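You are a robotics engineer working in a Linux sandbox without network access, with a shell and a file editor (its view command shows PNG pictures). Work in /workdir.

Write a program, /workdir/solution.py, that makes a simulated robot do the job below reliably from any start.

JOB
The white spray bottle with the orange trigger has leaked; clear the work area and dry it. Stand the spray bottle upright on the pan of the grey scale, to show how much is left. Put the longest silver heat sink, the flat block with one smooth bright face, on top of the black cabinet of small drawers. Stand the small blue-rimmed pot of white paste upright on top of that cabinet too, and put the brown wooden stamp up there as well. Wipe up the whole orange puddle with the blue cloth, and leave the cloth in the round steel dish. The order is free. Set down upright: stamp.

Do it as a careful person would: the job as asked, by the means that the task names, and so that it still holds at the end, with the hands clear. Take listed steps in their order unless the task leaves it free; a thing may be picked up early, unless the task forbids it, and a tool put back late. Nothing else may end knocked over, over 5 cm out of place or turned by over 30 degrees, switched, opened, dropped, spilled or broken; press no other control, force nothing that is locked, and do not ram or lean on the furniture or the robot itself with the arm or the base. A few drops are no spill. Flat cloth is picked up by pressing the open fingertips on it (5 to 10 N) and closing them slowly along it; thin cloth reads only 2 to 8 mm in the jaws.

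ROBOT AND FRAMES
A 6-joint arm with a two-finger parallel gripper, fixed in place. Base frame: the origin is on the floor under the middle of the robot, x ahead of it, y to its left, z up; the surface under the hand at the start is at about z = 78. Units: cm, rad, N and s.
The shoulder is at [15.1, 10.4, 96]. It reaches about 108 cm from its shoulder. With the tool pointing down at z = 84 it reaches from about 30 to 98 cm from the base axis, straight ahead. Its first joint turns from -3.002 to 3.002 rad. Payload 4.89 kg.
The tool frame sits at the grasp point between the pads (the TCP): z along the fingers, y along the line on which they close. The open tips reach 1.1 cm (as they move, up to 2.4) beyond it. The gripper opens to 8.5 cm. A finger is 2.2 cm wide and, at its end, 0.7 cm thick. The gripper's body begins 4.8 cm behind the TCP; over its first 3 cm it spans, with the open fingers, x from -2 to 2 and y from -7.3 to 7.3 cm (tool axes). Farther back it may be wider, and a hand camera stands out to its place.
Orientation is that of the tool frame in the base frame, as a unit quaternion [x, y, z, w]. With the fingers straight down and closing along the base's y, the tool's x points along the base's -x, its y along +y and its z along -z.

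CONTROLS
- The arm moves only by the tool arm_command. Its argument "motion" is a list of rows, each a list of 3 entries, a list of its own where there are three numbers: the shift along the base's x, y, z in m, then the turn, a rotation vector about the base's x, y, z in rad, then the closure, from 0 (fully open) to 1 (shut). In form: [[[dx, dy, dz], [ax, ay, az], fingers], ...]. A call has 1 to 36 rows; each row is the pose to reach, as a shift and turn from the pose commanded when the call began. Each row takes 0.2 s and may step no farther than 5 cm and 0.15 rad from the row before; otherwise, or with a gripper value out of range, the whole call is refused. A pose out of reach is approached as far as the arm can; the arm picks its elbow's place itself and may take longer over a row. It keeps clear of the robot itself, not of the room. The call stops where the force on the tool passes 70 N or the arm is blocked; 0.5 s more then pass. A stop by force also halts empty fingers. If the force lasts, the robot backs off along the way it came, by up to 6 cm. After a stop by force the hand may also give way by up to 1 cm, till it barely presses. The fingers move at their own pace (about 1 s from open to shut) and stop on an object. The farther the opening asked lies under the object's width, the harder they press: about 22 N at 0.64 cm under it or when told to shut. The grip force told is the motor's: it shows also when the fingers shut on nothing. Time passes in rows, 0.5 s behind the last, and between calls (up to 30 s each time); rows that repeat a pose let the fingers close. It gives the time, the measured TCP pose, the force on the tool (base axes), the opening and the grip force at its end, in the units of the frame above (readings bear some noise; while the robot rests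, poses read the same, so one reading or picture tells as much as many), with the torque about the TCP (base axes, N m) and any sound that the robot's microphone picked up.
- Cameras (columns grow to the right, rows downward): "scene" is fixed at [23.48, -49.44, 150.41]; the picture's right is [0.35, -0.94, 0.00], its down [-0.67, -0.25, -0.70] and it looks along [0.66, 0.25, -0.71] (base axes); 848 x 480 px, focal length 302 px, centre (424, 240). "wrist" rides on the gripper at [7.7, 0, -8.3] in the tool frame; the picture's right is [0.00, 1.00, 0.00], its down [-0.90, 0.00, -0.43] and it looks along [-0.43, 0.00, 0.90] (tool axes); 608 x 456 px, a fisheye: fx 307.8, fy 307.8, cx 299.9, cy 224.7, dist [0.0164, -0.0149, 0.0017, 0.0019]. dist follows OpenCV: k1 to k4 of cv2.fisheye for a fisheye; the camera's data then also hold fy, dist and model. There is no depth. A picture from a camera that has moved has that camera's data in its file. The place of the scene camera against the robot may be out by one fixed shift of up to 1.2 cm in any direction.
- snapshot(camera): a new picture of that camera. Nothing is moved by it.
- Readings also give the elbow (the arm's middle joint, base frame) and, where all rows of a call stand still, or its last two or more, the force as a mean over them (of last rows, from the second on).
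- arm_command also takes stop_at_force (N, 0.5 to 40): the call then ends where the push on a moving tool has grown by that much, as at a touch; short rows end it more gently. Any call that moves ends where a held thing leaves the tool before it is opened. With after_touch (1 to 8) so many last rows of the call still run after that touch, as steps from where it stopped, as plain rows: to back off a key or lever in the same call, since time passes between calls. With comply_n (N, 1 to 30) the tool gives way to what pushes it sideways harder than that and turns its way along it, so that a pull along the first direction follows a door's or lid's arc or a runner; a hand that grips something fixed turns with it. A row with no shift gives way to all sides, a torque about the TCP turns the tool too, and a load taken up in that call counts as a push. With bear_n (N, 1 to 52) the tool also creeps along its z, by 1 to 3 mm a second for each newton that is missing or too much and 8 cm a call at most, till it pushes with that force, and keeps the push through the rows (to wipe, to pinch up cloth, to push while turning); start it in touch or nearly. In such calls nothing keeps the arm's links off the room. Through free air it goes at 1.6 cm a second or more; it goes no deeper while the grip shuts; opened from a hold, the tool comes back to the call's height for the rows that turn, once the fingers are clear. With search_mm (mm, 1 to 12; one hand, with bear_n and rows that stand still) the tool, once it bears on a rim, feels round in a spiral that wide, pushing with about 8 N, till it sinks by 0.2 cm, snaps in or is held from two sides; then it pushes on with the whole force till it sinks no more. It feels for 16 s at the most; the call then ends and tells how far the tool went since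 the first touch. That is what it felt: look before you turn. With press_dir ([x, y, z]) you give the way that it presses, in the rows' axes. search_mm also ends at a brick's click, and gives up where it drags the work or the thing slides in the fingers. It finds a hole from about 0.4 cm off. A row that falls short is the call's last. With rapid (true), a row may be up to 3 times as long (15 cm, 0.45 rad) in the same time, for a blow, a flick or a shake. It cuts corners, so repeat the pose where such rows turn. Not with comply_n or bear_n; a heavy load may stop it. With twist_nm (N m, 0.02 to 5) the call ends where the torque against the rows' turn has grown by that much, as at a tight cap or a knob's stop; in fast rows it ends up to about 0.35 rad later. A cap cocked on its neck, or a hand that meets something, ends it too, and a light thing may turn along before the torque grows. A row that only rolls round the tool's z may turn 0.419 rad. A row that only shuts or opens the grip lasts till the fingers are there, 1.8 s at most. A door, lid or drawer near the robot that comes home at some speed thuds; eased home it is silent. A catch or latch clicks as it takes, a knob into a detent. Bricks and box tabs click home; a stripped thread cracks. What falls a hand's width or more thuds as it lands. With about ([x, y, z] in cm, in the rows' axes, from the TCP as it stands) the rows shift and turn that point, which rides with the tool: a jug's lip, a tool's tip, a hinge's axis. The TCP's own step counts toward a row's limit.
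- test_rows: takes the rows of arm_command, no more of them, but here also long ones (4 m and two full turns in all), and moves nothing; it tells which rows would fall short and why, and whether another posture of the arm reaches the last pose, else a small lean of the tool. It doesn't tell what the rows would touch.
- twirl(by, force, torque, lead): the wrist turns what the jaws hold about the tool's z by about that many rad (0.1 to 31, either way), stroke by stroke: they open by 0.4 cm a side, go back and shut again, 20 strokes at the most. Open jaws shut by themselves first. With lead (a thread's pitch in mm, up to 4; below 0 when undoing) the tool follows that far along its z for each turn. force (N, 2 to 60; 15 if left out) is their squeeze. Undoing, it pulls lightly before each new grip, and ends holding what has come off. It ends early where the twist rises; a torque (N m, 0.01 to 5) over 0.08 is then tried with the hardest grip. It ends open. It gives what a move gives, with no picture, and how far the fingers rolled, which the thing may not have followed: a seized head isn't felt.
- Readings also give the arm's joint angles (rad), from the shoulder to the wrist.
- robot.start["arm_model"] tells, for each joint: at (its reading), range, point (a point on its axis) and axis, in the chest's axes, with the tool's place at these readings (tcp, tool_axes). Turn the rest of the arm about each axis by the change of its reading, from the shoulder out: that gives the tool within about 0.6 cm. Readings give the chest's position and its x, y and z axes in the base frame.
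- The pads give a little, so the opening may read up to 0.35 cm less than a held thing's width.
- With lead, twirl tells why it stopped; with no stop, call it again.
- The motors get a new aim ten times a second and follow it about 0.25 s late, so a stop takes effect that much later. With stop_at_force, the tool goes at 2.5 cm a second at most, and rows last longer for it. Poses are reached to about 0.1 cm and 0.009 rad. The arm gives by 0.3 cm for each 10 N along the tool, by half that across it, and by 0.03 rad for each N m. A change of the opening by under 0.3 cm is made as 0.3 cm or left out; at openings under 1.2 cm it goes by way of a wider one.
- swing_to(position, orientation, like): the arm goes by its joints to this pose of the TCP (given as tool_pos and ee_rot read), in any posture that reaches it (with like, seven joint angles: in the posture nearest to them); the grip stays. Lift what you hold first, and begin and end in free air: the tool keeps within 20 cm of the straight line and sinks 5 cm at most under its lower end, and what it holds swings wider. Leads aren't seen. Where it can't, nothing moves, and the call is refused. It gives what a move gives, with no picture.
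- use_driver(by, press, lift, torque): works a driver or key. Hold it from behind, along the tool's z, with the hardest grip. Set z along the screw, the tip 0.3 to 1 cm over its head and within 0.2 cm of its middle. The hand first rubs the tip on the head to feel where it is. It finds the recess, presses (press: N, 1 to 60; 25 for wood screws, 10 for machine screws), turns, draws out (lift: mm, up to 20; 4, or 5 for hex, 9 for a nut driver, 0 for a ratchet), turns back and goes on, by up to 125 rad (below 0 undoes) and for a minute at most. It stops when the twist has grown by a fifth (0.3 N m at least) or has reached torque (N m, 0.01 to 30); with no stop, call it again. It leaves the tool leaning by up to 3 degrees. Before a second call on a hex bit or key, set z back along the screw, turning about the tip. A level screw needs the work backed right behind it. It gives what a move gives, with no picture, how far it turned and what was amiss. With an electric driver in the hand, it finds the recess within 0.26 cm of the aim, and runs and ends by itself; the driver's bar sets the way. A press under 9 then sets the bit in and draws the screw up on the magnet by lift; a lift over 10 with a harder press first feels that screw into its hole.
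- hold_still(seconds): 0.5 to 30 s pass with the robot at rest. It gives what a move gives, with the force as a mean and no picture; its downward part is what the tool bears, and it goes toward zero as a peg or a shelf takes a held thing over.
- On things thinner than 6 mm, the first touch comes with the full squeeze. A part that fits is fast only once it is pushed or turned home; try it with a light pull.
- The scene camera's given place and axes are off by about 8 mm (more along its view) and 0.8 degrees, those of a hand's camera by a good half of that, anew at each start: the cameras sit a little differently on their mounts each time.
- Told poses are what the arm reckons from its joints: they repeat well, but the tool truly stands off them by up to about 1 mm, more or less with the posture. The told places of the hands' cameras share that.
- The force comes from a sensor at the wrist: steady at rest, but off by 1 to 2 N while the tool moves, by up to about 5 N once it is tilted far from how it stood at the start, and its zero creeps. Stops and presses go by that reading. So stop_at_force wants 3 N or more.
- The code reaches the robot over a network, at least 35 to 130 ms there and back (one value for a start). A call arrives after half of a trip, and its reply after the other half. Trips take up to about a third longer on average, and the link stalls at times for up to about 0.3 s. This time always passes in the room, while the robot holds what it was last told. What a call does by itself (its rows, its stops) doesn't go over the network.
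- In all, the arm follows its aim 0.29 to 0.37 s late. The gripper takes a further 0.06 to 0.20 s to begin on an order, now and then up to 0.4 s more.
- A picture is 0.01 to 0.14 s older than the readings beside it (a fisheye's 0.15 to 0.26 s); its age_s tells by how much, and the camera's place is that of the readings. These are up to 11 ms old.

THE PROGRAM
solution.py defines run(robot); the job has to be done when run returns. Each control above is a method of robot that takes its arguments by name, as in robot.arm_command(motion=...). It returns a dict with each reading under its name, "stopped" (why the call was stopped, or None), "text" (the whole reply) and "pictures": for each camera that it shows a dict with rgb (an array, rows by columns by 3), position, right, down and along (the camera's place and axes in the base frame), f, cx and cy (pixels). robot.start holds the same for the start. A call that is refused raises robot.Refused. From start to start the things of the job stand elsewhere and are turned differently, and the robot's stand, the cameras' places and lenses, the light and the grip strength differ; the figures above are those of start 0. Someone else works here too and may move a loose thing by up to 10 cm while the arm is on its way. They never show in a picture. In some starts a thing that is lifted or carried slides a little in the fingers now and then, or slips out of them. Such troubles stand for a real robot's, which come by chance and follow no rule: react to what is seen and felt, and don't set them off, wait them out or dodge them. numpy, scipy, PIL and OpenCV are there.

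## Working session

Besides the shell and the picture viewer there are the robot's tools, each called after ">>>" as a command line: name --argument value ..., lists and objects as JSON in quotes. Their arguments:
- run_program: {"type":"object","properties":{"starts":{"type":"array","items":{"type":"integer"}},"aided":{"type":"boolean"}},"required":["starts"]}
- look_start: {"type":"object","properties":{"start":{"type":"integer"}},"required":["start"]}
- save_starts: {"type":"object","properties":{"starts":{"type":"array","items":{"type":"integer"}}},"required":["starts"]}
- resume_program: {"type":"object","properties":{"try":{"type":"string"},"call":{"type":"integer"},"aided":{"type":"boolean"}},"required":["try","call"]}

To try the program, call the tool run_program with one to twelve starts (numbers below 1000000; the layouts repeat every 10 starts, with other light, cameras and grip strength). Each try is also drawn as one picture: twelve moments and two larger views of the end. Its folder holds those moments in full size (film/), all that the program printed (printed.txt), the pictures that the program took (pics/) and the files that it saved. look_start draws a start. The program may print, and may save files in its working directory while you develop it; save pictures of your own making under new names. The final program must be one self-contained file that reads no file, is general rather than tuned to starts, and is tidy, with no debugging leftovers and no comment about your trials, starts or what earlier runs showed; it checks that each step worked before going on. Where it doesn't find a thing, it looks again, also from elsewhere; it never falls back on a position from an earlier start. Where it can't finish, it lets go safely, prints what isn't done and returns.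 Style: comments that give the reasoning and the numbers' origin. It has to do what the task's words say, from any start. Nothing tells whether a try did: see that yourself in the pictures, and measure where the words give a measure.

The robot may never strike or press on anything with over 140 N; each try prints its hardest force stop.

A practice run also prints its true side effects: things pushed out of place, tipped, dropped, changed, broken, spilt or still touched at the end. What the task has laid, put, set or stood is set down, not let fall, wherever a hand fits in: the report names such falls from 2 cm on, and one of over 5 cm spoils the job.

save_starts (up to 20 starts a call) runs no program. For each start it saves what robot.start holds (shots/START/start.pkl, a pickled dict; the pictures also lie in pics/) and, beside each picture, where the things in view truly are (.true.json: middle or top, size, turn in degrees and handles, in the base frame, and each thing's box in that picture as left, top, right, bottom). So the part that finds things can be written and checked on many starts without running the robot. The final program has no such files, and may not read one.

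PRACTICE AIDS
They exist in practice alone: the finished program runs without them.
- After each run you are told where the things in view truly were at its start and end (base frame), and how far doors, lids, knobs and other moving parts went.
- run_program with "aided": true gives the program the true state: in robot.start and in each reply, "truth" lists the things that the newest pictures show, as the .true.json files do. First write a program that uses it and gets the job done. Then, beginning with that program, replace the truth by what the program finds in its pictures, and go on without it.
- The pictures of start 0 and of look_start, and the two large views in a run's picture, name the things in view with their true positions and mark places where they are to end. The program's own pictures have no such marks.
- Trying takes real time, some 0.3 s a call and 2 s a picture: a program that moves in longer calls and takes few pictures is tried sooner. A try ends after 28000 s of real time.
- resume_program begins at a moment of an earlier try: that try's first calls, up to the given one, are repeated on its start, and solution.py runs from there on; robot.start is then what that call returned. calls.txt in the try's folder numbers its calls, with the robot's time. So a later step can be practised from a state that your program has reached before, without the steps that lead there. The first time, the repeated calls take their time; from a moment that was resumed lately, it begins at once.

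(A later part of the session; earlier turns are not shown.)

```bash
cd /workdir && cat src/vision.py src/calib.py
```

```text
# --------------------------------------------------------------------------------------
# Pictures
# --------------------------------------------------------------------------------------
def log_ratios(rgb):
    """log(R/G), log(B/G) and G. The ratios hardly change with light and shade."""
    red, green, blue = cv2.split(cv2.GaussianBlur(rgb.astype(np.float32), (0, 0), 0.8) + 2)
    return np.log(red / green), np.log(blue / green), green


class Camera:
    """What sets this run's wrist camera apart: its colour cast, its gain and its mounting error."""

    def __init__(self, picture):
        # The teal bench fills much of any view from above, so it serves as the grey card.
        red, blue, green = log_ratios(picture["rgb"])
        teal = (red < -0.12) & (red > -0.36) & (blue > -0.09) & (blue < 0.17) & (green > 40)
        self.cast = np.median(red[teal]) - BENCH_RED, np.median(blue[teal]) - BENCH_BLUE
        self.level = np.median(green[teal])
        self.shift = np.zeros(3)
        self.turn = np.eye(3)

    def colours(self, rgb):
        """Masks of the colours that the job's things have."""
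        red, blue, green = log_ratios(rgb)
        red, blue, level = red - self.cast[0], blue - self.cast[1], green / self.level
        warm = red - blue
        bench = (red < BENCH_RED / 2) & (blue < 0.16)       # halfway from grey to teal
        plain = (abs(red) < -BENCH_RED / 2) & (abs(blue) < 0.16)
        masks = {
            "bench": bench,                                 # also the green floor beyond its edge
            "teal": bench & (blue > -0.1) & (level > 0.5),  # the bench alone
            "other": ~bench,
            "blue": (blue > 0.16) & (blue - red > 0.25),
            "cloth": (blue > 0.3) & (blue - red > 0.5),
            "orange": (warm > 0.33) & (red > 0.1) & (level > 0.25),
            "light": plain & (level > 1.25),
            "grey": plain & (level > 0.95),
            "display": (blue < -0.06) & (red < -0.01) & (level > 1.3),
            "black": ~bench & (abs(blue) < 0.2) & (level < 0.85),
        }
        return {name: mask.view(np.uint8) for name, mask in masks.items()}


class View:
    """One wrist picture: where it was taken from, its colours and the part the hand leaves free."""

    def __init__(self, camera, picture, reading):
        self.camera = camera
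        self.rgb = picture["rgb"]
        self.told_place = np.array(picture["position"], float)
        self.told_axes = np.array([picture["right"], picture["down"], picture["along"]], float).T
        self.focal = np.array([picture["f"], picture["fy"]])
        self.centre = np.array([picture["cx"], picture["cy"]])
        self.dist = np.array(picture["dist"])
        self.colour = camera.colours(self.rgb)
        self.free = self._free_of_hand(reading)

    @property
    def place(self):
        return self.told_place + self.told_axes @ self.camera.shift

    @property
    def axes(self):
        return self.told_axes @ self.camera.turn

    def _stretch(self, angle):
        k1, k2, k3, k4 = self.dist
        square = angle * angle
        return 1 + square * (k1 + square * (k2 + square * (k3 + square * k4)))

    def project(self, points):
        local = (points - self.place) @ self.axes
        radius = np.hypot(local[..., 0], local[..., 1]) + 1e-9
        angle = np.minimum(np.arctan2(radius, local[..., 2]), 1.4)
        return local[..., :2] * (angle * self._stretch(angle) / radius)[..., None] * self.focal + self.centre

    def on_level(self, pixels, z):
        """Where the rays through these pixels meet the level plane at height z."""
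        flat = (np.asarray(pixels, float) - self.centre) / self.focal
        radius = np.hypot(flat[..., 0], flat[..., 1]) + 1e-9
        angle = radius / self._stretch(radius / self._stretch(radius))
        rays = np.concatenate([flat * (np.sin(angle) / radius)[..., None], np.cos(angle)[..., None]], -1)
        rays = rays @ self.axes.T
        return self.place + rays * (z - self.place[2]) / rays[..., 2:]

    def sample(self, points, *images):
        """The images' values at a grid of points; 0 outside the picture."""
        pixels = self.project(points).astype(np.float32)
        return [cv2.remap(image, pixels, None, cv2.INTER_LINEAR) for image in images]

    def hide(self, points, margin=8):
        """Takes the outline of these points, and `margin` pixels around it, out of the free part."""
        outline = cv2.convexHull(self.project(points).round().astype(np.int32))
        cv2.fillConvexPoly(self.free, outline, 0)
        cv2.polylines(self.free, [outline], True, 0, 2 * margin)

    def _free_of_hand(self, reading):
        self.free = np.zeros(self.rgb.shape[:2], np.uint8)
        cv2.circle(self.free, tuple(self.centre.astype(int).tolist()), 318, 1, -1)   # the lens's circle
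        half, tip = reading["finger_gap"] / 2, tip_reach(reading["finger_gap"])
        pieces = [box((-2, 2), (y, y + 2), (-6.5, -5.3)) for y in (-4, -2, 0, 2)]
        for s in (-1, 1):
            knuckle = box((-1.3, 1.3), (s * (half + 0.3), s * (0.6 * half + 3.9)), (tip - 5.2, tip - 4.0))
            root = box((-1.6, 1.6), (s * 1.5, s * 6.8), (-7.5, -6.2))
            middle = (knuckle + root) / 2
            pieces += [box((-1.1, 1.1), (s * half, s * (half + 0.9)), (tip - 4.2, tip)),
                       joined(knuckle, middle), joined(middle, root)]
        tool = Rotation.from_quat(reading["ee_rot"]).as_matrix()
        for piece in pieces:
            self.hide(reading["tool_pos"] + piece @ tool.T)
        return self.free


class Grid:
    """A level raster; rows run along the base's x, columns along its y."""

    def __init__(self, outline, cell):
        """The raster spans the points of `outline`; `inside` marks the cells within their hull."""
        outline = np.asarray(outline, float)[:, :2]
        self.low, self.cell = outline.min(0), cell
        x, y = np.meshgrid(*(np.arange(a, b, cell) for a, b in zip(self.low, outline.max(0))), indexing="ij")
        self.xy = np.dstack([x, y])
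        self.inside = self.covered(outline)

    def covered(self, points, margin=0.0):
        """The cells under the points' hull, or within `margin` of it."""
        mask = np.zeros(self.xy.shape[:2], np.uint8)
        hull = cv2.convexHull(((points[:, 1::-1] - self.low[::-1]) / self.cell).round().astype(np.int32))
        cv2.fillConvexPoly(mask, hull, 1)
        if margin:
            cv2.polylines(mask, [hull], True, 1, max(1, round(2 * margin / self.cell)))
        return mask > 0

    def at(self, z):
        return np.dstack([self.xy, np.full(self.xy.shape[:2], z)])

    def share(self, views, colour, z):
        """For each cell at height z: the share of views that show the colour, and how many see it."""
        points, hits, seen = self.at(z), 0.0, 0.0
        for view in views:
            hit, free = view.sample(points, view.colour[colour], view.free)
            hits, seen = hits + hit * free, seen + free
        return (self.inside * hits / np.maximum(seen, 1)).astype(np.float32), seen


# --------------------------------------------------------------------------------------
# The things, as convex parts in cm: origin in the middle of the foot, z up
# --------------------------------------------------------------------------------------
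def box(xs, ys, zs):
    return np.array([(x, y, z) for x in xs for y in ys for z in zs], float)


def ring(radius, z, width=None):
    angle = np.linspace(0, 2 * np.pi, 20, endpoint=False)
    return np.column_stack([radius * np.cos(angle), (width or radius) * np.sin(angle), np.full(20, z)])


def slab(length, width, zs, corner=0.0):
    """A block, with enough points along its edges to follow the fisheye's bending."""
    xs = np.linspace(corner - length / 2, length / 2 - corner, 7)
    ys = np.linspace(corner - width / 2, width / 2 - corner, 7)
    return np.vstack([box(xs, (-width / 2, width / 2), zs), box((-length / 2, length / 2), ys, zs)])


def joined(*point_sets):
    return np.vstack(point_sets)


class Shape(NamedTuple):
    name: str
    parts: list             # (colour or None, points); those listed later are drawn over the earlier
    weights: dict           # how much each colour counts in a match
    mark: tuple             # (colour, point, radius): a patch that a search can start from
    least: float            # the lowest match that counts as found
    period: float = 360     # the turn after which it looks the same; 0 if it is round
    halo: float = 0.9       # the width of the border in which its colours must have ended


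# The nozzle points along -x.
BOTTLE = Shape("spray bottle", [
    (None, joined(ring(4.05, 0, 2.6), ring(4.05, 8, 2.6))),
    ("light", joined(ring(4.05, 8, 2.6), ring(4.0, 10, 2.6), ring(1.4, 15.2))),
    ("orange", joined(ring(1.65, 15.2), ring(1.65, 18.6))),
    ("orange", box((-4.6, -3.7), (-0.6, 0.6), (15.2, 19.4))),
    ("orange", box((-6.0, -4.5), (-0.75, 0.75), (20.3, 22.0))),
    ("light", np.array([(x, y, z) for y in (-1.2, 1.2) for x, z in
                        ((-4.4, 22.4), (2.3, 22.4), (3.9, 19.6), (3.9, 17.8), (-4.5, 19.6))]))],
    {"light": 0.55, "orange": 0.45}, ("light", (-1.0, 0, 22.0), 1.2), 0.6, halo=0.7)
# The sink's fins mirror whatever is near, so only its face has a colour.
SINK = Shape("heat sink", [(None, slab(11.1, 5.8, (0, 2.8))), ("light", slab(11.1, 5.8, (2.8,)))],
             {"light": 1.0}, ("light", (0, 0, 2.8), 2.9), 0.85, 180)
POT = Shape("paste pot", [
    ("blue", joined(ring(3.15, 0), ring(3.15, 0.6))),
    (None, joined(ring(3.1, 0.6), ring(3.1, 2.7))),
    ("blue", joined(ring(3.2, 2.7), ring(3.2, 3.4))),
    ("light", ring(2.9, 3.4))],
    {"light": 0.5, "blue": 0.5}, ("light", (0, 0, 3.3), 2.8), 0.4, 0, halo=0.6)
STAMP = Shape("stamp", [
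    ("orange", slab(2.6, 5.4, (0.3, 1.7))),
    ("orange", joined(ring(0.5, 1.7), ring(0.55, 3.8))),
    ("orange", joined(ring(0.55, 3.6), ring(1.25, 5.5), ring(1.15, 6.6)))],
    {"orange": 1.0}, ("orange", (0, 0, 1.5), 1.3), 0.68, 180)
DISH = Shape("steel dish", [(None, joined(ring(4.8, 0), ring(6.6, 5))), ("other", ring(6.6, 5))],
             {"other": 1.0}, ("other", (0, 0, 5), 6.6), 0.68, 0, halo=1.5)
# The display and the tare button lie at the -x end, the pan takes up the rest.
SCALE = Shape("scale", [("grey", slab(21.5, 16.8, (1.8,), 1.2)),
                        ("display", box((-9.7, -7.3), (-3, 3), (1.8,)))],
              {"grey": 0.75, "display": 0.25}, ("grey", (0, 0, 1.8), 8.4), 0.6, halo=1.5)
# The drawers face -x. They are grey, the frame between them and the top are black.
CABINET = Shape("cabinet", [("other", slab(14.8, 38.8, (0, 10, 20, 30))), ("black", slab(14.8, 38.8, (30,)))],
                {"other": 0.3, "black": 0.7}, ("black", (0, 0, 30), 7.4), 0.6, 180, halo=2.0)


class Thing(NamedTuple):
    """A shape at a place, turned by yaw, and how well that matched the pictures (0 to 1)."""
    shape: Shape
    p: np.ndarray
    yaw: float = 0.0
    score: float = 0.0

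    def world(self, points):
        return self.p + np.asarray(points, float) @ turn_z(self.yaw).T

    @property
    def points(self):
        return self.world(np.vstack([points for _, points in self.shape.parts]))


def match(thing, view):
    """The overlap of the thing's drawn colours with the picture's, and how much of it shows."""
    shape = thing.shape
    pixels = view.project(thing.points)
    halo = max(2, round(shape.halo * view.focal[0] / np.linalg.norm(thing.p - view.place)))
    low = np.maximum(pixels.min(0) - halo - 1, 0).astype(int)
    high = np.minimum(pixels.max(0) + halo + 2, view.free.shape[::-1]).astype(int)
    if (high - low < 3).any():
        return 0.0, 0.0
    window = np.s_[low[1]:high[1], low[0]:high[0]]
    free = view.free[window]
    labels, near = np.zeros_like(free), np.zeros_like(free)
    colours = list(shape.weights)
    corners = ((pixels - low) * 16).round().astype(np.int32)
    first = 0
    for colour, points in shape.parts:
        outline = cv2.convexHull(corners[first:first + len(points)])
        first += len(points)
        cv2.fillConvexPoly(labels, outline, colours.index(colour) + 1 if colour else 255, shift=4)
        cv2.polylines(near, [outline], True, 1, 2 * halo, shift=4)
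    border = near & free & (labels == 0)
    score = 1.0
    for index, colour in enumerate(colours):
        drawn, shown = free & (labels == index + 1), view.colour[colour][window]
        union = cv2.countNonZero(drawn) + cv2.countNonZero(border & shown)
        # A product, so that each colour has to be there; a colour out of sight counts half.
        overlap = (cv2.countNonZero(drawn & shown) + 1) / (union + 2)
        score *= (0.03 + 0.97 * overlap) ** shape.weights[colour]
    spots = pixels.round().astype(int)
    inside = ((spots >= 0) & (spots < view.free.shape[::-1])).all(1)
    return score, view.free[spots[inside, 1], spots[inside, 0]].sum() / len(spots)


def best_views(thing, views, count):
    """The views that show the thing whole and large."""
    shows = [match(thing, view)[1] for view in views]
    rank = [-s ** 3 / np.linalg.norm(thing.p - view.place) for s, view in zip(shows, views)]
    return [views[k] for k in np.argsort(rank)[:count] if shows[k] > 0.45]


def scored(thing, views):
    return thing._replace(score=float(np.mean([match(thing, view)[0] for view in views] or [0])))


def refine(thing, views, step=1.0, finest=0.05):
    """Slides and turns the thing on its support, in ever finer steps, to its best match."""
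    size = np.linalg.norm(thing.points[:, :2] - thing.p[:2], axis=1).max()
    moves = [(1, 0, 0), (-1, 0, 0), (0, 1, 0), (0, -1, 0)]
    if thing.shape.period:
        moves += [(0, 0, 1), (0, 0, -1)]
    thing = scored(thing, views)
    while step >= finest:
        before = thing.score
        for along, across, turn in moves:
            trial = scored(thing._replace(p=thing.world((along * step, across * step, 0)),
                                          yaw=thing.yaw + math.degrees(turn * step / size)), views)
            if trial.score > thing.score:
                thing = trial
        if thing.score < before + 1e-4:
            step /= 2
    return thing


def search(shape, views, grid, support):
    """The best match for the shape, standing at the height `support` anywhere on the grid."""
    colour, mark, radius = shape.mark
    share, seen = grid.share(views, colour, support + mark[2])
    share *= seen >= min(2, len(views))
    sigma = 0.6 * radius / grid.cell
    blob = cv2.GaussianBlur(share ** 2, (0, 0), sigma) - 0.7 * cv2.GaussianBlur(share ** 2, (0, 0), 2.5 * sigma)
    peaks = np.argwhere((blob == ndimage.maximum_filter(blob, int(3 * sigma) | 1)) & (blob > 0.03))
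    starts = []
    for row, column in sorted(peaks, key=lambda peak: -blob[tuple(peak)])[:12]:
        place = np.append(grid.xy[row, column], support)
        turns = [Thing(shape, place - turn_z(yaw) @ (mark[0], mark[1], 0), yaw)
                 for yaw in np.arange(0, shape.period or 1, 20) - shape.period / 2]
        seeing = best_views(turns[0], views, 4)
        for first in range(0, len(turns), 9):       # each half turn gets a start of its own
            best = max((scored(thing, seeing) for thing in turns[first:first + 9]), key=lambda thing: thing.score)
            starts.append(refine(best, seeing, max(1.0, radius / 3), max(0.5, radius / 6)))
    starts.sort(key=lambda thing: -thing.score)
    found = [refine(thing, best_views(thing, views, 4)) for thing in starts[:4]]
    return max(found, key=lambda thing: thing.score, default=Thing(shape, np.zeros(3)))


def largest_patch(mask):
    labels, count = ndimage.label(mask)
    return labels == 1 + np.argmax(np.bincount(labels.ravel(), minlength=count + 2)[1:])


def bench_texture(view, grid):
    """The bare bench's mottle as seen from above, freed of light and shade; 0 elsewhere."""
    bare = cv2.morphologyEx(view.colour["bench"], cv2.MORPH_CLOSE, np.ones((5, 5), np.uint8))
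    bare = cv2.erode(bare & view.free, np.ones((7, 7), np.uint8))
    image, bare = view.sample(grid.at(BENCH_Z), np.log(view.rgb.sum(2, dtype=np.float32) + 6), bare)
    bare = bare.astype(np.float32)

    def blurred(sigma):
        return cv2.GaussianBlur(image * bare, (0, 0), sigma) / (cv2.GaussianBlur(bare, (0, 0), sigma) + 1e-6)

    mottle = blurred(0.9) - blurred(3.5)
    bare[ndimage.maximum_filter(abs(mottle) * bare, 5) > 0.12] = 0      # edges, not mottle
    return np.clip(mottle, -0.04, 0.04) * bare, bare


def calibrate(camera, views, grid):
    """Finds the camera's mounting error: the one that makes all views agree on the bench's mottle.

    Returns the number of patches that agree.
    """
    half, reach = round(4.5 / grid.cell), round(2.6 / grid.cell)       # 9 cm patches, sought within 2.6 cm
    textures = [bench_texture(view, grid) for view in views]
    pairs = []
    for (a, (mottle_a, bare_a)), (b, (mottle_b, bare_b)) in itertools.combinations(zip(views, textures), 2):
        both = cv2.blur(bare_a * bare_b, (2 * half + 1,) * 2)
        places = []
        for row, column in itertools.product(*(range(half + reach, n - half - reach, half) for n in both.shape)):
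            if both[row, column] < 0.65:
                continue
            patch = mottle_a[row - half:row + half + 1, column - half:column + half + 1]
            around = mottle_b[row - half - reach:row + half + reach + 1,
                              column - half - reach:column + half + reach + 1]
            fit = cv2.matchTemplate(around, patch, cv2.TM_CCORR_NORMED)
            i, j = np.unravel_index(fit.argmax(), fit.shape)
            if fit[i, j] > 0.35 and 0 < min(i, j) and max(i, j) < 2 * reach:
                peak = [(line[0] - line[2]) / (2 * (line[0] + line[2] - 2 * line[1]))      # parabola's top
                        for line in (fit[i - 1:i + 2, j], fit[i, j - 1:j + 2])]
                here = grid.xy[row, column]
                places.append([[*here, BENCH_Z], [*(here + (np.add((i, j), peak) - reach) * grid.cell), BENCH_Z]])
        if places:
            places = np.array(places)
            pairs.append((a, a.project(places[:, 0]), b, b.project(places[:, 1])))

    def misfit(error):
        camera.shift, camera.turn = error[:3], Rotation.from_rotvec(np.radians(error[3:])).as_matrix()
        apart = [(a.on_level(in_a, BENCH_Z) - b.on_level(in_b, BENCH_Z))[:, :2].ravel() for a, in_a, b, in_b in pairs]
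        return np.concatenate(apart + [0.1 * error])        # the error is known to be small

    error = np.zeros(6)
    for scale in (0.5, 0.1):
        error = least_squares(misfit, error, loss="cauchy", f_scale=scale).x
    return int((np.hypot(*misfit(error)[:-6].reshape(-1, 2).T) < 0.25).sum())
```

```bash
cd /workdir && cat src/scene.py src/job.py src/main_rigid.py src/devwrap.py
```

```text
# --------------------------------------------------------------------------------------
# What is where
# --------------------------------------------------------------------------------------
# Two rows across the arm's reach; then a look ahead, at what stands by the wall, and a look back.
SURVEY = [pose(42, -32, HIGH), pose(42, 0, HIGH), pose(42, 30, HIGH),
          pose(62, 28, HIGH, 0, -5), pose(62, 0, HIGH, 0, -5), pose(62, -28, HIGH, 0, -5),
          pose(62, -12, HIGH + 3, 0, 22), pose(62, 12, HIGH + 3, 0, 22), pose(60, 0, HIGH, -150)]
# Other places and headings, for what the first pictures didn't show.
SECOND_SURVEY = [pose(55, -22, HIGH, -90), pose(52, 8, HIGH, -90, 10), pose(52, 30, HIGH, 60),
                 pose(55, 0, HIGH, 70), pose(48, -15, HIGH, 0, 12), pose(66, 15, HIGH, 0, 12)]
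REACH = box((15, 115), (-65, 80), (0,))


class Scene:
    """Takes the pictures and keeps what they have shown."""

    def __init__(self, arm):
        self.arm = arm
        self.camera = Camera(arm.robot.start["pictures"]["wrist"])
        self.views = []         # all that were taken with an empty hand
        self.things = {}
        self.bench = REACH      # the corners of the bench's top

    def look(self, at=None, z=HIGH):
        if at is not None:
            self.arm.travel(at, z)
        self.arm.settle()
        picture = self.arm.robot.snapshot(camera="wrist")["pictures"]["wrist"]
        view = View(self.camera, picture, self.arm.reading)
        if self.arm.closure < 0.5:
            self.views.append(view)
        return view

    def vantage(self, place, side=0.0):
        """A pose high over the bench from which the camera faces this place, seen from `side` cm to its left."""
        best = np.array([place[0] - 9, place[1] + side, HIGH])
        for share in np.linspace(0, 1, 21):
            p = best + share * (HUB - best)
            # The camera sits 8 cm before and above the TCP and looks 25 degrees ahead of the fingers.
            ahead = math.degrees(math.atan2(place[0] - p[0] + 8, HIGH + 8 - place[2]))
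            at = Pose(p, 0.0, float(np.clip(ahead - 25, -15, 12)))
            if self.arm.kinematics.reaches(at):
                break
        return at

    def look_at(self, place, spread=10.0):
        """Two views of a place, from either side."""
        sides = sorted((-spread, spread), key=lambda side: abs(place[1] + side - self.arm.pose.p[1]))
        return [self.look(self.vantage(place, side)) for side in sides]

    def survey(self):
        """Calibrates the camera, finds the bench and notes whatever the first pictures show."""
        for poses in (SURVEY, SECOND_SURVEY):
            for at in poses:
                self.look(at)
            grid = Grid(REACH, 1.0)
            teal = ndimage.binary_opening(grid.share(self.views, "teal", BENCH_Z)[0] > 0.45, iterations=2)
            if teal.any():
                # Things on the bench cut it into pieces; gaps of up to 16 cm are bridged.
                teal &= largest_patch(ndimage.binary_dilation(teal, iterations=8))
                self.bench = cv2.boxPoints(cv2.minAreaRect(grid.xy[teal].astype(np.float32)))
                if calibrate(self.camera, self.views, Grid(self.bench, 0.2)) >= 100:
                    break
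        else:
            raise Failed("the pictures don't agree on the bench")
        for shape in (CABINET, SCALE, DISH, BOTTLE, SINK, POT, STAMP):
            self.seek(shape, self.views)

    def seek(self, shape, views):
        """Searches these views for the thing, on the bench and on its goal; notes it if it is there."""
        supports = [(self.bench, BENCH_Z)]
        base = self.things.get(GOALS[shape.name].shape.name) if shape.name in GOALS else None
        if base:
            supports.append((base.points, base.points[:, 2].max()))
        thing = max((search(shape, views, Grid(outline, 0.5), z) for outline, z in supports),
                    key=lambda thing: thing.score)
        return self._note(thing)

    def confirm(self, thing, views):
        """The thing as these views show it close to its expected place, or None if it isn't there."""
        thing = refine(thing, best_views(thing, views, 4), 0.6)
        return self._note(thing)

    def _note(self, thing):
        if thing.score < thing.shape.least:
            return None
        if thing.shape is CABINET:      # its top looks the same both ways round; the drawers face the robot
            thing = thing._replace(yaw=(thing.yaw + 90) % 180 - 90)
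        self.things[thing.shape.name] = thing
        return thing

    def find(self, shape):
        """Where the thing is now: looks where it was last seen, then over the whole bench."""
        last, views = self.things.get(shape.name), []
        if last:
            views = self.look_at(last.p + (0, 0, shape.mark[1][2]))
            thing = self.confirm(last, views) or self.seek(shape, views)
            if thing:
                return thing
        for poses in (SURVEY[:8], SECOND_SURVEY):
            views += [self.look(at) for at in poses]
            thing = self.seek(shape, views)
            if thing:
                return thing
        self.things.pop(shape.name, None)
        raise Failed(f"the {shape.name} can't be found")

    def flat_patch(self, views, colour, z, share):
        """The grid over the bench, and its cells that more than `share` of the views show in this colour."""
        grid = Grid(self.bench, 0.25)
        return grid, grid.share(views, colour, z)[0] > share


class Obstacles:
    """How far any point is from what the hand must not touch while it goes for the target.

    A cell over the bench counts as taken unless some picture shows the bench, the cloth or the
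    puddle right through it. That covers the fan and the small parts, which have no model. Higher
    than 25 cm the pictures overlap too little; what reaches so high is taken to go straight on up.
    """
    CELL = 0.75

    def __init__(self, scene, target):
        self.grid = grid = Grid(scene.bench, self.CELL)
        self.levels = np.arange(BENCH_Z + 1.2, BENCH_Z + 25, self.CELL)
        cells = np.vstack([grid.at(z) for z in self.levels])
        taken = np.ones(cells.shape[:2], bool)
        for view in scene.views[:len(SURVEY)] + scene.views[len(SURVEY):][-4:]:
            empty = (view.colour["bench"] | view.colour["cloth"] | view.colour["orange"]) & view.free
            empty = cv2.morphologyEx(empty, cv2.MORPH_OPEN, np.ones((5, 5), np.uint8))
            taken &= view.sample(cells, empty)[0] == 0
        taken = taken.reshape(len(self.levels), *grid.inside.shape)
        taken &= ndimage.binary_erosion(grid.inside, iterations=4)
        # Shiny flanks mirror the bench, so low things are filled in down from their tops.
        low = self.levels < BENCH_Z + 7
        taken[low] = np.logical_or.accumulate(taken[low][::-1])[::-1]
        # Over the things that have a model, the model knows better.
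        others = [thing for thing in scene.things.values() if thing.shape.name != target.shape.name]
        outlines = [thing.points for thing in others if thing.shape is not CABINET]
        # The drawers' handles stand out from the cabinet by 1.4 cm.
        outlines += [thing.world(box((-8.8, 7.4), (-19.4, 19.4), (30,))) for thing in others if thing.shape is CABINET]
        for points in outlines + [target.points]:
            taken[:, grid.covered(points, 1.2)] = False
        # Nothing floats, but what is over 12 cm tall may overhang its foot by 7 cm.
        standing = ndimage.binary_opening(np.logical_and.accumulate(taken), np.ones((1, 2, 2)))
        tall = standing[self.levels > BENCH_Z + 12][0]
        taken = standing | taken & (ndimage.distance_transform_edt(~tall, self.CELL) < 7)
        for points in outlines:
            taken[self.levels < points[:, 2].max()] |= grid.covered(points)
        self.taken = taken
        self.distance = ndimage.distance_transform_edt(~taken, self.CELL) - self.CELL / 2

    def clearance(self, balls):
        """For each ball (x, y, z, radius), the room between it and the nearest obstacle."""
        index = np.column_stack([balls[:, 2] - self.levels[0], balls[:, :2] - self.grid.low]) / self.CELL
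        inner = np.clip(index, 0, np.array(self.distance.shape) - 1)
        beside = np.linalg.norm((index - inner)[:, 1:], axis=1) * self.CELL
        return np.hypot(ndimage.map_coordinates(self.distance, inner.T, order=1), beside) - balls[:, 3]


# --------------------------------------------------------------------------------------
# Moving the solid things
# --------------------------------------------------------------------------------------
class Goal(NamedTuple):
    """How a thing is held and where it goes."""
    shape: Shape            # what it is put on
    spots: tuple            # places on that, in its own axes, in the order of preference
    hold: tuple             # the TCP, in the thing's axes
    width: float            # of the thing between the jaws
    every: float            # the jaws fit at every so many degrees round it
    leans: tuple


# The bottle hangs from its head, behind the trigger. What goes on the cabinet is held with a lean:
# an upright hand would hardly reach there, and the wrist would meet the hooks on the wall. Spots
# 12 cm apart leave room for the open fingers. The pads' lower corners stay 0.5 cm off the bench.
LEANS = (22, 28, 35)
GOALS = {
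    BOTTLE.name: Goal(SCALE, ((1.8, 0),), (-0.6, 0, 21.2), 2.4, 180, (0, 12, -12)),
    SINK.name: Goal(CABINET, ((-0.5, -12), (-0.5, 0), (-0.5, 12)), (0, 0, 2.6), 5.8, 180, LEANS),
    POT.name: Goal(CABINET, ((-1.5, 0), (-1.5, -12), (-1.5, 12)), (0, 0, 2.8), 6.3, 15, LEANS),
    STAMP.name: Goal(CABINET, ((-1.5, 12), (-1.5, 0), (-1.5, -12)), (0, 0, 5.5), 2.4, 15, LEANS),
}
STANDOFF = 9.0      # the hand lines up this far back along its fingers
TRIES = 6


class Mover:
    """Takes a solid thing to its goal, looking before every touch and after every release."""

    def __init__(self, scene, shape):
        self.scene, self.arm = scene, scene.arm
        self.shape, self.goal = shape, GOALS[shape.name]

    def arrived(self, thing):
        """Whether the thing stands on its goal, with its middle well inside the edges."""
        base = self.scene.things[self.goal.shape.name]
        x, y, z = (thing.p - base.p) @ turn_z(base.yaw)
        if base.shape is SCALE:         # the pan is 14 cm square, the bottle's foot up to 8 cm wide
            return z > 1 and math.hypot(x - self.goal.spots[0][0], y) < 3.0
        return z > 1 and abs(x) < 4.0 and abs(y) < 16.0

    def run(self):
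        if self.goal.shape.name not in self.scene.things:
            self.scene.find(self.goal.shape)
        thing = self.scene.things.get(self.shape.name) or self.scene.find(self.shape)
        for _ in range(TRIES):
            if self.arrived(thing):
                return
            grasp = self.pick(thing)
            thing = grasp and self.place(grasp)
            if not thing:
                self.arm.set_gap(FULL_GAP)
                thing = self.scene.find(self.shape)
        if not self.arrived(thing):
            raise Failed(f"{TRIES} attempts didn't get it there")

    def plan(self, thing):
        """The grasp that leaves the hand and the wrist the most room."""
        obstacles, kinematics = Obstacles(self.scene, thing), self.arm.kinematics
        first = thing.yaw % self.goal.every - 360
        best, best_cost = None, math.inf
        for yaw, lean in itertools.product(np.arange(first, 360, self.goal.every), self.goal.leans):
            grasp = Pose(thing.world(self.goal.hold), yaw, lean)
            ready = grasp.backed(STANDOFF)
            path = [grasp, grasp.backed(3), ready, ready.shifted(z=8), self.arm.raised(ready, ready.p[2] + 18)]
            links = [kinematics.links(at) for at in path]
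            if any(balls is None for balls in links):
                continue
            room = obstacles.clearance(np.vstack(links + [hand_balls(at, FULL_GAP) for at in path]))
            # Room beyond 2 cm is worth nothing; then little turning and little lean decide.
            cost = (-min(room.min(), 2.0) + 0.05 * np.maximum(1 - room, 0).sum()
                    + abs(yaw) / 200 + abs(lean - self.goal.leans[0]) / 30)
            if cost < best_cost:
                best, best_cost = grasp, cost
        if best is None:
            raise Failed("it is out of reach")
        return best

    def pick(self, thing):
        """Lifts the thing off its support; returns the grasp, or None if it has to be found anew."""
        arm, scene = self.arm, self.scene
        grasp = self.plan(thing)
        # Someone may move it while the hand is on its way, so look from above and again from close by.
        for near in (False, True):
            ready = grasp.backed(STANDOFF)
            view = scene.look(ready, ready.p[2]) if near else scene.look(arm.raised(ready))
            seen = scene.confirm(thing, [view])
            turn = wrap(2 * (seen.yaw - thing.yaw)) / 2 if seen else 0
            if not seen or level_distance(seen.p, thing.p) > 1.5 or abs(turn) > 15:
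                return None
            thing, grasp = seen, Pose(seen.world(self.goal.hold), grasp.yaw + turn, grasp.lean)
        if arm.move(grasp.backed(5), grasp, step=0.5, stop_at_force=10) and arm.pose.p[2] > grasp.p[2] + 0.6:
            arm.move(grasp.backed(STANDOFF), step=2)
            return None
        arm.set_gap(0)
        if abs(arm.gap - self.goal.width) > 0.7:
            arm.set_gap(FULL_GAP)
            arm.move(grasp.backed(STANDOFF), step=2)
            return None
        # Close to the cabinet the drawers' handles overhang the thing: draw it out from under them.
        clear = grasp.shifted(z=0.5)
        cabinet = scene.things.get(CABINET.name)
        if cabinet and thing.p[2] < BENCH_Z + 1:
            x, y, _ = ((thing.points - cabinet.p) @ turn_z(cabinet.yaw)).T
            if abs(y).min() < 20:
                clear = clear._replace(p=clear.p - max(0.0, x.max() + 11) * turn_z(cabinet.yaw)[:, 0])
        arm.move(grasp.shifted(z=0.5), clear, clear.backed(5), step=1)
        return grasp

    def holding(self):
        return self.arm.gap > 0.5 * self.goal.width

    def target(self, grasp):
        """The hand's pose, and the thing, once it stands on the first free spot of its goal."""
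        base, thing = self.scene.things[self.goal.shape.name], self.scene.things[self.shape.name]
        top = base.points[:, 2].max()
        others = [other.p for other in self.scene.things.values() if other is not thing and other.p[2] > top - 1]
        spot = max((base.world((x, y, top - base.p[2])) for x, y in self.goal.spots),
                   key=lambda spot: min([10.0] + [level_distance(spot, other) for other in others]))
        placed = Thing(self.shape, spot, thing.yaw - grasp.yaw + base.yaw)
        return Pose(placed.world(self.goal.hold), base.yaw, grasp.lean), placed

    def place(self, grasp):
        """Sets the held thing down on its goal; returns it as seen there, or None if it got lost."""
        arm, scene = self.arm, self.scene
        down, placed = self.target(grasp)
        over = down.shifted(z=7)
        carry = max(over.p[2], grasp.p[2] + 10)     # 10 cm under its foot clear the dish and the small parts
        if self.holding():
            arm.travel(over, carry)
        if self.holding() and self.goal.shape is SCALE:     # the scale is loose, too
            view = scene.look()
            view.hide(placed.points + (0, 0, 7))
            scene.confirm(scene.things[SCALE.name], [view]) or scene.seek(SCALE, [view])
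            down, placed = self.target(grasp)
            arm.move(down.shifted(z=7))
        if self.holding():
            self.touch_down(down)
        if not self.holding():
            return None
        self.let_go()
        return scene.confirm(placed, [scene.look()])

    def touch_down(self, down):
        """Lowers the held thing till its support takes it; it may have slid down in the fingers."""
        if not self.arm.move(down.shifted(z=2.5), step=1, stop_at_force=4):
            self.arm.move(down.shifted(z=-1.5), step=0.12, stop_at_force=5)

    def let_go(self):
        self.arm.set_gap(FULL_GAP)
        self.arm.move(self.arm.pose.backed(STANDOFF), step=2)


def run(robot):
    scene = Scene(Arm(robot))
    scene.survey()
    for shape in (BOTTLE, SINK, POT, STAMP):
        try:
            Mover(scene, shape).run()
        except Failed as error:
            print(f"Not done: {shape.name}: {error}")
    scene.look_at(scene.things[CABINET.name].p + (0, 0, 30))
    scene.look_at(scene.things[SCALE.name].p + (0, 0, 10))
    for at in SURVEY[:6]: scene.look(at)


# ---- development logging (not part of the final program)
import pickle, traceback, sys
_run = run
def run(robot):
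    out = open('log.txt', 'w'); L = []; TRU = {}
    def P(*x): print(*x, file=out, flush=True)
    globals()['P'] = P
    def who():
        f = sys._getframe(2); n = []
        while f:
            if f.f_code.co_name not in ('command', 'move', 'run', '<listcomp>', '<genexpr>', 'look') and f.f_globals is globals(): n.append(f.f_code.co_name)
            f = f.f_back
        return '<'.join(n[:3])
    class R:
        start = robot.start; Refused = robot.Refused; last = robot.start; n = 0
        def __getattr__(self, k):
            def call(**kw):
                r = getattr(robot, k)(**kw); self.n += 1
                if k == 'snapshot':
                    L.append(dict(pictures=r['pictures'], truth=r.get('truth', []), reading={a: self.last[a] for a in ('tool_pos', 'ee_rot', 'finger_gap')}, tag=who(), call=self.n))
                    P(f'#{self.n} view {len(L)-1}', who())
                    for t in r.get('truth', []):
                        if 'centre' in t and t['name'] in TRU and 'small heat' not in t['name'] and 'trigger' not in t['name'] and 'drawer' not in t['name'] and np.linalg.norm(np.subtract(t['centre'], TRU[t['name']])) > 0.3: P('  TRUE', t['name'], TRU[t['name']], '->', t['centre'], 'yaw', t.get('yaw'), 'tilt', t.get('tilt'), t.get('top_z', ''))
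                        if 'centre' in t: TRU[t['name']] = t['centre']
                elif 'tool_pos' in r:
                    self.last = r
                    extra = [l for l in r['text'].split('\n') if 'sound' in l or 'hear' in l or 'microph' in l]
                    if k != 'hold_still' or extra: P(f"#{self.n} {r['time_s']:.0f}s", who(), np.round(r['tool_pos'], 1).tolist(), 'Fz', r['force'][2], 'gap', r['finger_gap'], ('STOP ' + r['stopped'][:110]) if r['stopped'] else '', extra or '')
                return r
            return call
    note = Scene._note
    def _note(self, t):
        P('  note', t.shape.name, t.p.round(1).tolist(), round(t.yaw), round(t.score, 2), '' if t.score >= t.shape.least else 'REJECTED', getattr(t, 'lie', '')); return note(self, t)
    Scene._note = _note
    try: _run(R())
    except Exception: traceback.print_exc(file=out); traceback.print_exc(); out.flush()
    pickle.dump(dict(start={k: v for k, v in robot.start.items()}, views=L), open('log.pkl', 'wb'))
```

```bash
cd /workdir && cat dev.py edit.py t2.py ev.py lifts.py mont.py src/aided.py; ls runs runs/010_start12
```

```text
import time,sys,os,pickle
exec(''.join(open('/workdir/src/'+f+'.py').read() for f in ('head','arm','vision','calib','scene','job','cloth') if os.path.exists('/workdir/src/'+f+'.py')))
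from mont import mont
np.set_printoptions(precision=2,suppress=True,linewidth=200)
TN={'spray bottle':'bench cleaner bottle','heat sink':'long heat sink','paste pot':'thermal paste pot','stamp':'rubber stamp','steel dish':'steel dish','scale':'parts scale pan','cabinet':'small parts cabinet top'}
class Rb: pass
def load(d,survey=True):
    """-> scene (surveyed, replayed from the log), all views"""
    L=pickle.load(open(f'/workdir/runs/{d}/log.pkl','rb')); rb=Rb(); rb.start=L['start']; sc=Scene(Arm(rb)); T={}; V=[]
    for r in L['views']:
        T=dict(T,**{t['name']:t for t in r.get('truth',[])})
        v=View(sc.camera,r['pictures']['wrist'],r['reading']); v.tag=r['tag']; v.T=T; v.reading=r['reading']; v.call=r['call']; V.append(v)
    if survey:
        it=iter(V)
        def look(at=None,*a,**k):
            v=next(it); sc.views.append(v); return v
        sc.look=look; sc.survey()
    return sc,V
def truth(shape,T):
    t=T[TN[shape.name]]; y=t['yaw']
    if shape is SCALE: return Thing(shape,np.array(t['top'])-[1.8,0,1.8],0)
    if shape is CABINET: return Thing(shape,np.array(t['top'])-[0,0,30],0)
    p=np.array(t['centre']); p[2]=t['foot_top_z'][0]
    if shape is BOTTLE: p=p+turn_z(y)@[1,0,0]
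    if shape is STAMP: y+=90
    return Thing(shape,p,y)
def err(f,t):
    per=f.shape.period; e=(f.yaw-t.yaw+per/2)%per-per/2 if per else 0
    return f"{f.shape.name[-4:]} {f.score:.2f}({f.p[0]-t.p[0]:.1f},{f.p[1]-t.p[1]:.1f},{e:.0f})".replace('0.','.')
def draw(v,things=()):
    im=v.rgb[...,::-1].copy()
    for t in things:
        for c,p in t.shape.parts: cv2.polylines(im,[cv2.convexHull(v.project(t.world(p)).round().astype(np.int32))],True,(0,0,255),1)
    return im
def classes(v):
    im=np.zeros_like(v.rgb)
    for n,c in [('bench',(60,60,0)),('teal',(60,110,0)),('black',(30,30,60)),('grey',(150,150,150)),('light',(255,255,255)),('blue',(255,120,0)),('cloth',(255,0,0)),('orange',(0,128,255)),('display',(0,255,0))]: im[v.colour[n]>0]=c
    im[v.free==0]=v.rgb[v.free==0][:,::-1]//2+np.array([60,0,60],np.uint8)
    return im
def sub(f,*pairs):
    s=open(f).read()
    for a,b in pairs:
        assert a in s,(f,a)
        s=s.replace(a,b)
    open(f,'w').write(s)
def between(f,a,b,new):
    s=open(f).read(); i=s.index(a); j=s.index(b,i) if b else len(s)
    open(f,'w').write(s[:i]+new+s[j:])
from dev import *
import glob
ims=[]
for d in sorted(glob.glob('runs/010*'))+['runs/009_start11']:
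    sc,V=load(d[5:]); T=V[8].T; S=V[:9]; out=[]
    for sh in (CABINET,SCALE,DISH,BOTTLE,SINK,POT,STAMP):
        t=truth(sh,T); g=Grid(sc.bench,0.5); f=search(sh,S,g,78); g.inside&=~g.covered(t.points,4); x=search(sh,S,g,78)
        out.append(err(f,t)+(f'{x.score:.2f}'[1:] if level_distance(x.p,t.p)>4 else '---'))
    print(d[-2:],'|'.join(out))
    if d[-2:] in('17','15','24'):
        o=Obstacles(sc,sc.things[SINK.name])
        h=(o.taken*(o.levels[:,None,None]-78)).max(0); ims.append(cv2.resize(cv2.applyColorMap(np.clip(np.sqrt(h/25)*255,0,255).astype(np.uint8),cv2.COLORMAP_JET),None,fx=3,fy=3,interpolation=0))
mont(ims,3,'v/a.png',1)
import sys,re,glob
# unusual events of a batch, briefly
for f in sorted(glob.glob(f'runs/{sys.argv[1]}_start*/log.txt')):
    out=[]
    for l in open(f):
        l=l.strip()
        l=l.replace('the force on the tool changed by as much as was asked; the commanded pose now lies on the r','force').replace('; the commanded pose is now the measured one','').replace('stopped in ','')
        if 'REJECTED' in l or 'heard' in l or ('STOP' in l and not re.search(r'(touch_down|pinch|lower|touch)\S* .*force',l)) or 'Error' in l: out.append(l[:200])
        elif 'TRUE' in l:
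            m=re.search(r'-> \[(.*?), (.*?), (.*?)\] yaw \S+ tilt (\S+)',l); z=float(m[3])
            if 'cloth' in l: continue
            if not (m[4] in('0','1','2') and (z>108 or 'bottle' in l and z>90.5)): out.append(l[:200])
    print(f[5:-8]); [print('   ',o) for o in out[:int(sys.argv[2]) if len(sys.argv)>2 else 8]]
import sys,re,glob,numpy as np
for f in sorted(sum((glob.glob(f'runs/{a}_start*/log.txt') for a in sys.argv[1:]),[])):
    L=[l.strip() for l in open(f) if l.startswith('#') and 'view' not in l]; out=[]
    pos=lambda l: np.array(eval(re.search(r'\[.*?\]',l)[0]))
    for k,l in enumerate(L):
        if 'set_gap<pick' in l and float(re.search(r'gap ([\d.]+)',l.split('Fz')[1])[1])<8:
            d=pos(L[k-1])-pos(L[k-2]); lean=np.degrees(np.arctan2(np.hypot(*d[:2]),-d[2])); yaw=np.degrees(np.arctan2(d[1],d[0]))
            gap=re.search(r'gap ([\d.]+)',l.split('Fz')[1])[1]
            lost=[j for j in range(1,6) if k+j<len(L) and 'left the tool' in L[k+j]]
            out.append(f"{gap}@{lean:.0f}/{yaw:.0f} t{l.split()[1]}"+(' LOST' if lost else ''))
    print(f[5:-8],' | '.join(out))
import cv2,sys,numpy as np
def mont(files,cols,out,scale=1.0):
    ims=[cv2.imread(f) if isinstance(f,str) else f for f in files]
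    h=max(i.shape[0] for i in ims); w=max(i.shape[1] for i in ims)
    rows=(len(ims)+cols-1)//cols
    M=np.zeros((rows*h,cols*w,3),np.uint8)
    for k,i in enumerate(ims):
        M[k//cols*h:k//cols*h+i.shape[0],k%cols*w:k%cols*w+i.shape[1]]=i
    if scale!=1: M=cv2.resize(M,None,fx=scale,fy=scale,interpolation=cv2.INTER_AREA if scale<1 else cv2.INTER_CUBIC)
    cv2.imwrite(out,M)
if __name__=='__main__':
    mont(sys.argv[4:],int(sys.argv[2]),sys.argv[1],float(sys.argv[3]))
def run(robot):
    a=Arm(robot); K=a.kinematics; log=[dict(robot.start,tag='start')]; T={}; out=open('log.txt','w')
    def P(*x): print(*x,file=out,flush=True)
    def upd(r):
        for t in r['truth']:
            if 'small heat' in t['name'] or 'trigger' in t['name']: continue
            T[t['name']]=t
    upd(robot.start)
    def sn(tag):
        r=robot.snapshot(camera='wrist'); old=dict(T); upd(r); log.append(dict(r,tag=tag,reading=a.reading))
        for n,t in T.items():
            if n in old and 'centre' in t and np.linalg.norm(np.subtract(old[n]['centre'],t['centre']))>0.5 and n!=cur[0]:
                P('   MOVED',tag,n,old[n]['centre'],t['centre'],old[n].get('yaw'),t.get('yaw'),t.get('tilt'))
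    cur=[None]
    def br(tag,name=None):
        r=a.reading; s=''
        if name:
            t=T[name]; s=f"rel {((np.array(t['centre'])-a.pose.p)@a.pose.rot).round(1)} yaw {wrap(t['yaw']-a.pose.yaw):.0f} tilt {t['tilt']} c {t['centre']}"
        P(tag,r['time_s'],np.round(r['tool_pos'],1),'Fz',r['force'][2],'gap',r['finger_gap'],(r['stopped'] or '')[:90],s,r.get('sound',''),[l for l in r['text'].split('\n') if 'sound' in l or 'hear' in l] or '')
    a.move(a.pose.at_height(max(125,a.pose.p[2])))
    for q in [pose(42,-32,125),pose(42,0,125),pose(42,30,125)]: a.move(q); sn('survey')
    cab=np.array(T['small parts cabinet top']['top']); f=cab[0]-7.4; cy=cab[1]; o=cab-[94,7,108]
    for q in [pose(f-18,cy+23,123,0,-10),pose(f-18,cy-5,123,0,-10),pose(f-18,cy-33,123,0,-10),pose(f-12,cy-5,125,-170,0)]: a.move(q); sn('survey')
    def dist(X,skip):
        B=[(cab-[0,0,15],(7.4,19.4,15)),(o+[82,51,105],(6,14,14)),(o+[87,53,79],(9,9,3)),(o+[72,-5,81],(2.5,9,3)),(o+[79,-9,81],(2.5,2,3)),(o+[104,0,150],(10,70,16))]
        for n,h in [('bench cleaner bottle',(4.5,4.5,11.3)),('steel dish',(6.5,6.5,2.5))]:
            if n!=skip: B.append((np.array(T[n]['centre']),h))
        return np.min([np.linalg.norm(np.maximum(np.abs(X-c)-h,0),axis=1) for c,h in B],axis=0)
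    def plan(name,dz,yaws,leans):
        c=T[name]['centre']; best=None
        for y in yaws:
            for l in leans:
                g=pose(c[0],c[1],78+dz,y,l); cl=9
                for q in (g,g.backed(9),g.backed(9).at_height(120)):
                    L=K.links(q)
                    if L is None: cl=-99; break
                    b=np.vstack([L,hand_balls(q,8.5)]); cl=min(cl,(dist(b[:,:3],name)-b[:,3]).min())
                s=min(cl,2.5)-abs(y)/200-abs(l-leans[0])/30
                if best is None or s>best[0]: best=(s,cl,g)
        return best[2],best[1]
    def pp(name,dz,sym,leans,dest,zc):
        for attempt in range(3):
            t=T[name]
            if t['tilt']>10: P('TIPPED',t); return
            yaws=[t['yaw']+k*sym for k in range(-24,25) if abs(t['yaw']+k*sym)<220]
            g,cl=plan(name,dz,yaws,leans); P('==',name,'yaw',g.yaw,'lean',g.lean,'clear',round(cl,1))
            pre=g.backed(9)
            a.move(a.pose.at_height(max(a.pose.p[2],120)),pre.at_height(120)); sn('high '+name)
            if np.linalg.norm(np.subtract(T[name]['centre'],t['centre']))>0.5: continue
            a.move(pre); sn('pre '+name)
            if np.linalg.norm(np.subtract(T[name]['centre'],t['centre']))>0.5: continue
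            a.move(g,step=0.5,stop_at_force=10); sn('at '+name); br('at',name)
            if np.linalg.norm(np.subtract(T[name]['centre'],t['centre']))>1: a.move(pre); continue
            cur[0]=name
            a.set_gap(0); a.move(g.backed(5),step=1); sn('lift '+name); br('lift',name)
            d=pose(*(np.array(dest)+[0,0,dz]),0,g.lean)
            ok=True
            for tag,q in (('up',a.pose.at_height(zc)),('mid',a.pose.at_height(zc).toward(d.at_height(zc),0.5)),('over',d.at_height(zc))):
                if a.gap<1.5: ok=False; break
                a.move(q); sn(tag+' '+name); br(tag,name)
            if not ok or a.gap<1.5:
                a.set_gap(8.5); a.move(a.pose.at_height(max(112,a.pose.p[2]))); sn('lost '+name); br('LOST',name); cur[0]=None; continue
            a.move(d.shifted(z=2.5),step=1,stop_at_force=4) or a.move(d.shifted(z=-1),step=0.12,stop_at_force=4); sn('down '+name); br('down',name)
            a.set_gap(8.5); a.move(a.pose.backed(9),step=2); sn('done '+name); br('done',name); cur[0]=None
            return
    pp('bench cleaner bottle',21.2,180,[0],T['parts scale pan']['top'],109)
    pp('long heat sink',2.6,180,[22,28,35],cab+[0,-12,0],116)
    pp('thermal paste pot',2.8,15,[22,28,35],cab+[-2,0,0],116)
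    pp('rubber stamp',5.5,15,[22,28,35],cab+[-2,12,0],119)
    for q in [pose(f-2,cy,123,0,10),pose(f-12,cy-5,125,0,0),pose(f-12,cy-5,125,-170,0)]: a.move(q); sn('final')
    pickle.dump(log,open('log.pkl','wb'))
runs:
002_start0
003_start0
004_start0
005_start0
006_start0
007_start0
008_start1
008_start10
008_start2
008_start3
008_start4
008_start5
008_start6
008_start7
008_start8
008_start9
009_start11
009_start13
010_start12
010_start14
010_start15
010_start16
010_start17
010_start18
010_start19
010_start20
010_start21
010_start22
010_start23
010_start24
011_start15
012_start15
012_start19

runs/010_start12:
calls.txt
film
film.png
log.pkl
log.txt
pics
printed.txt
solution.py
```

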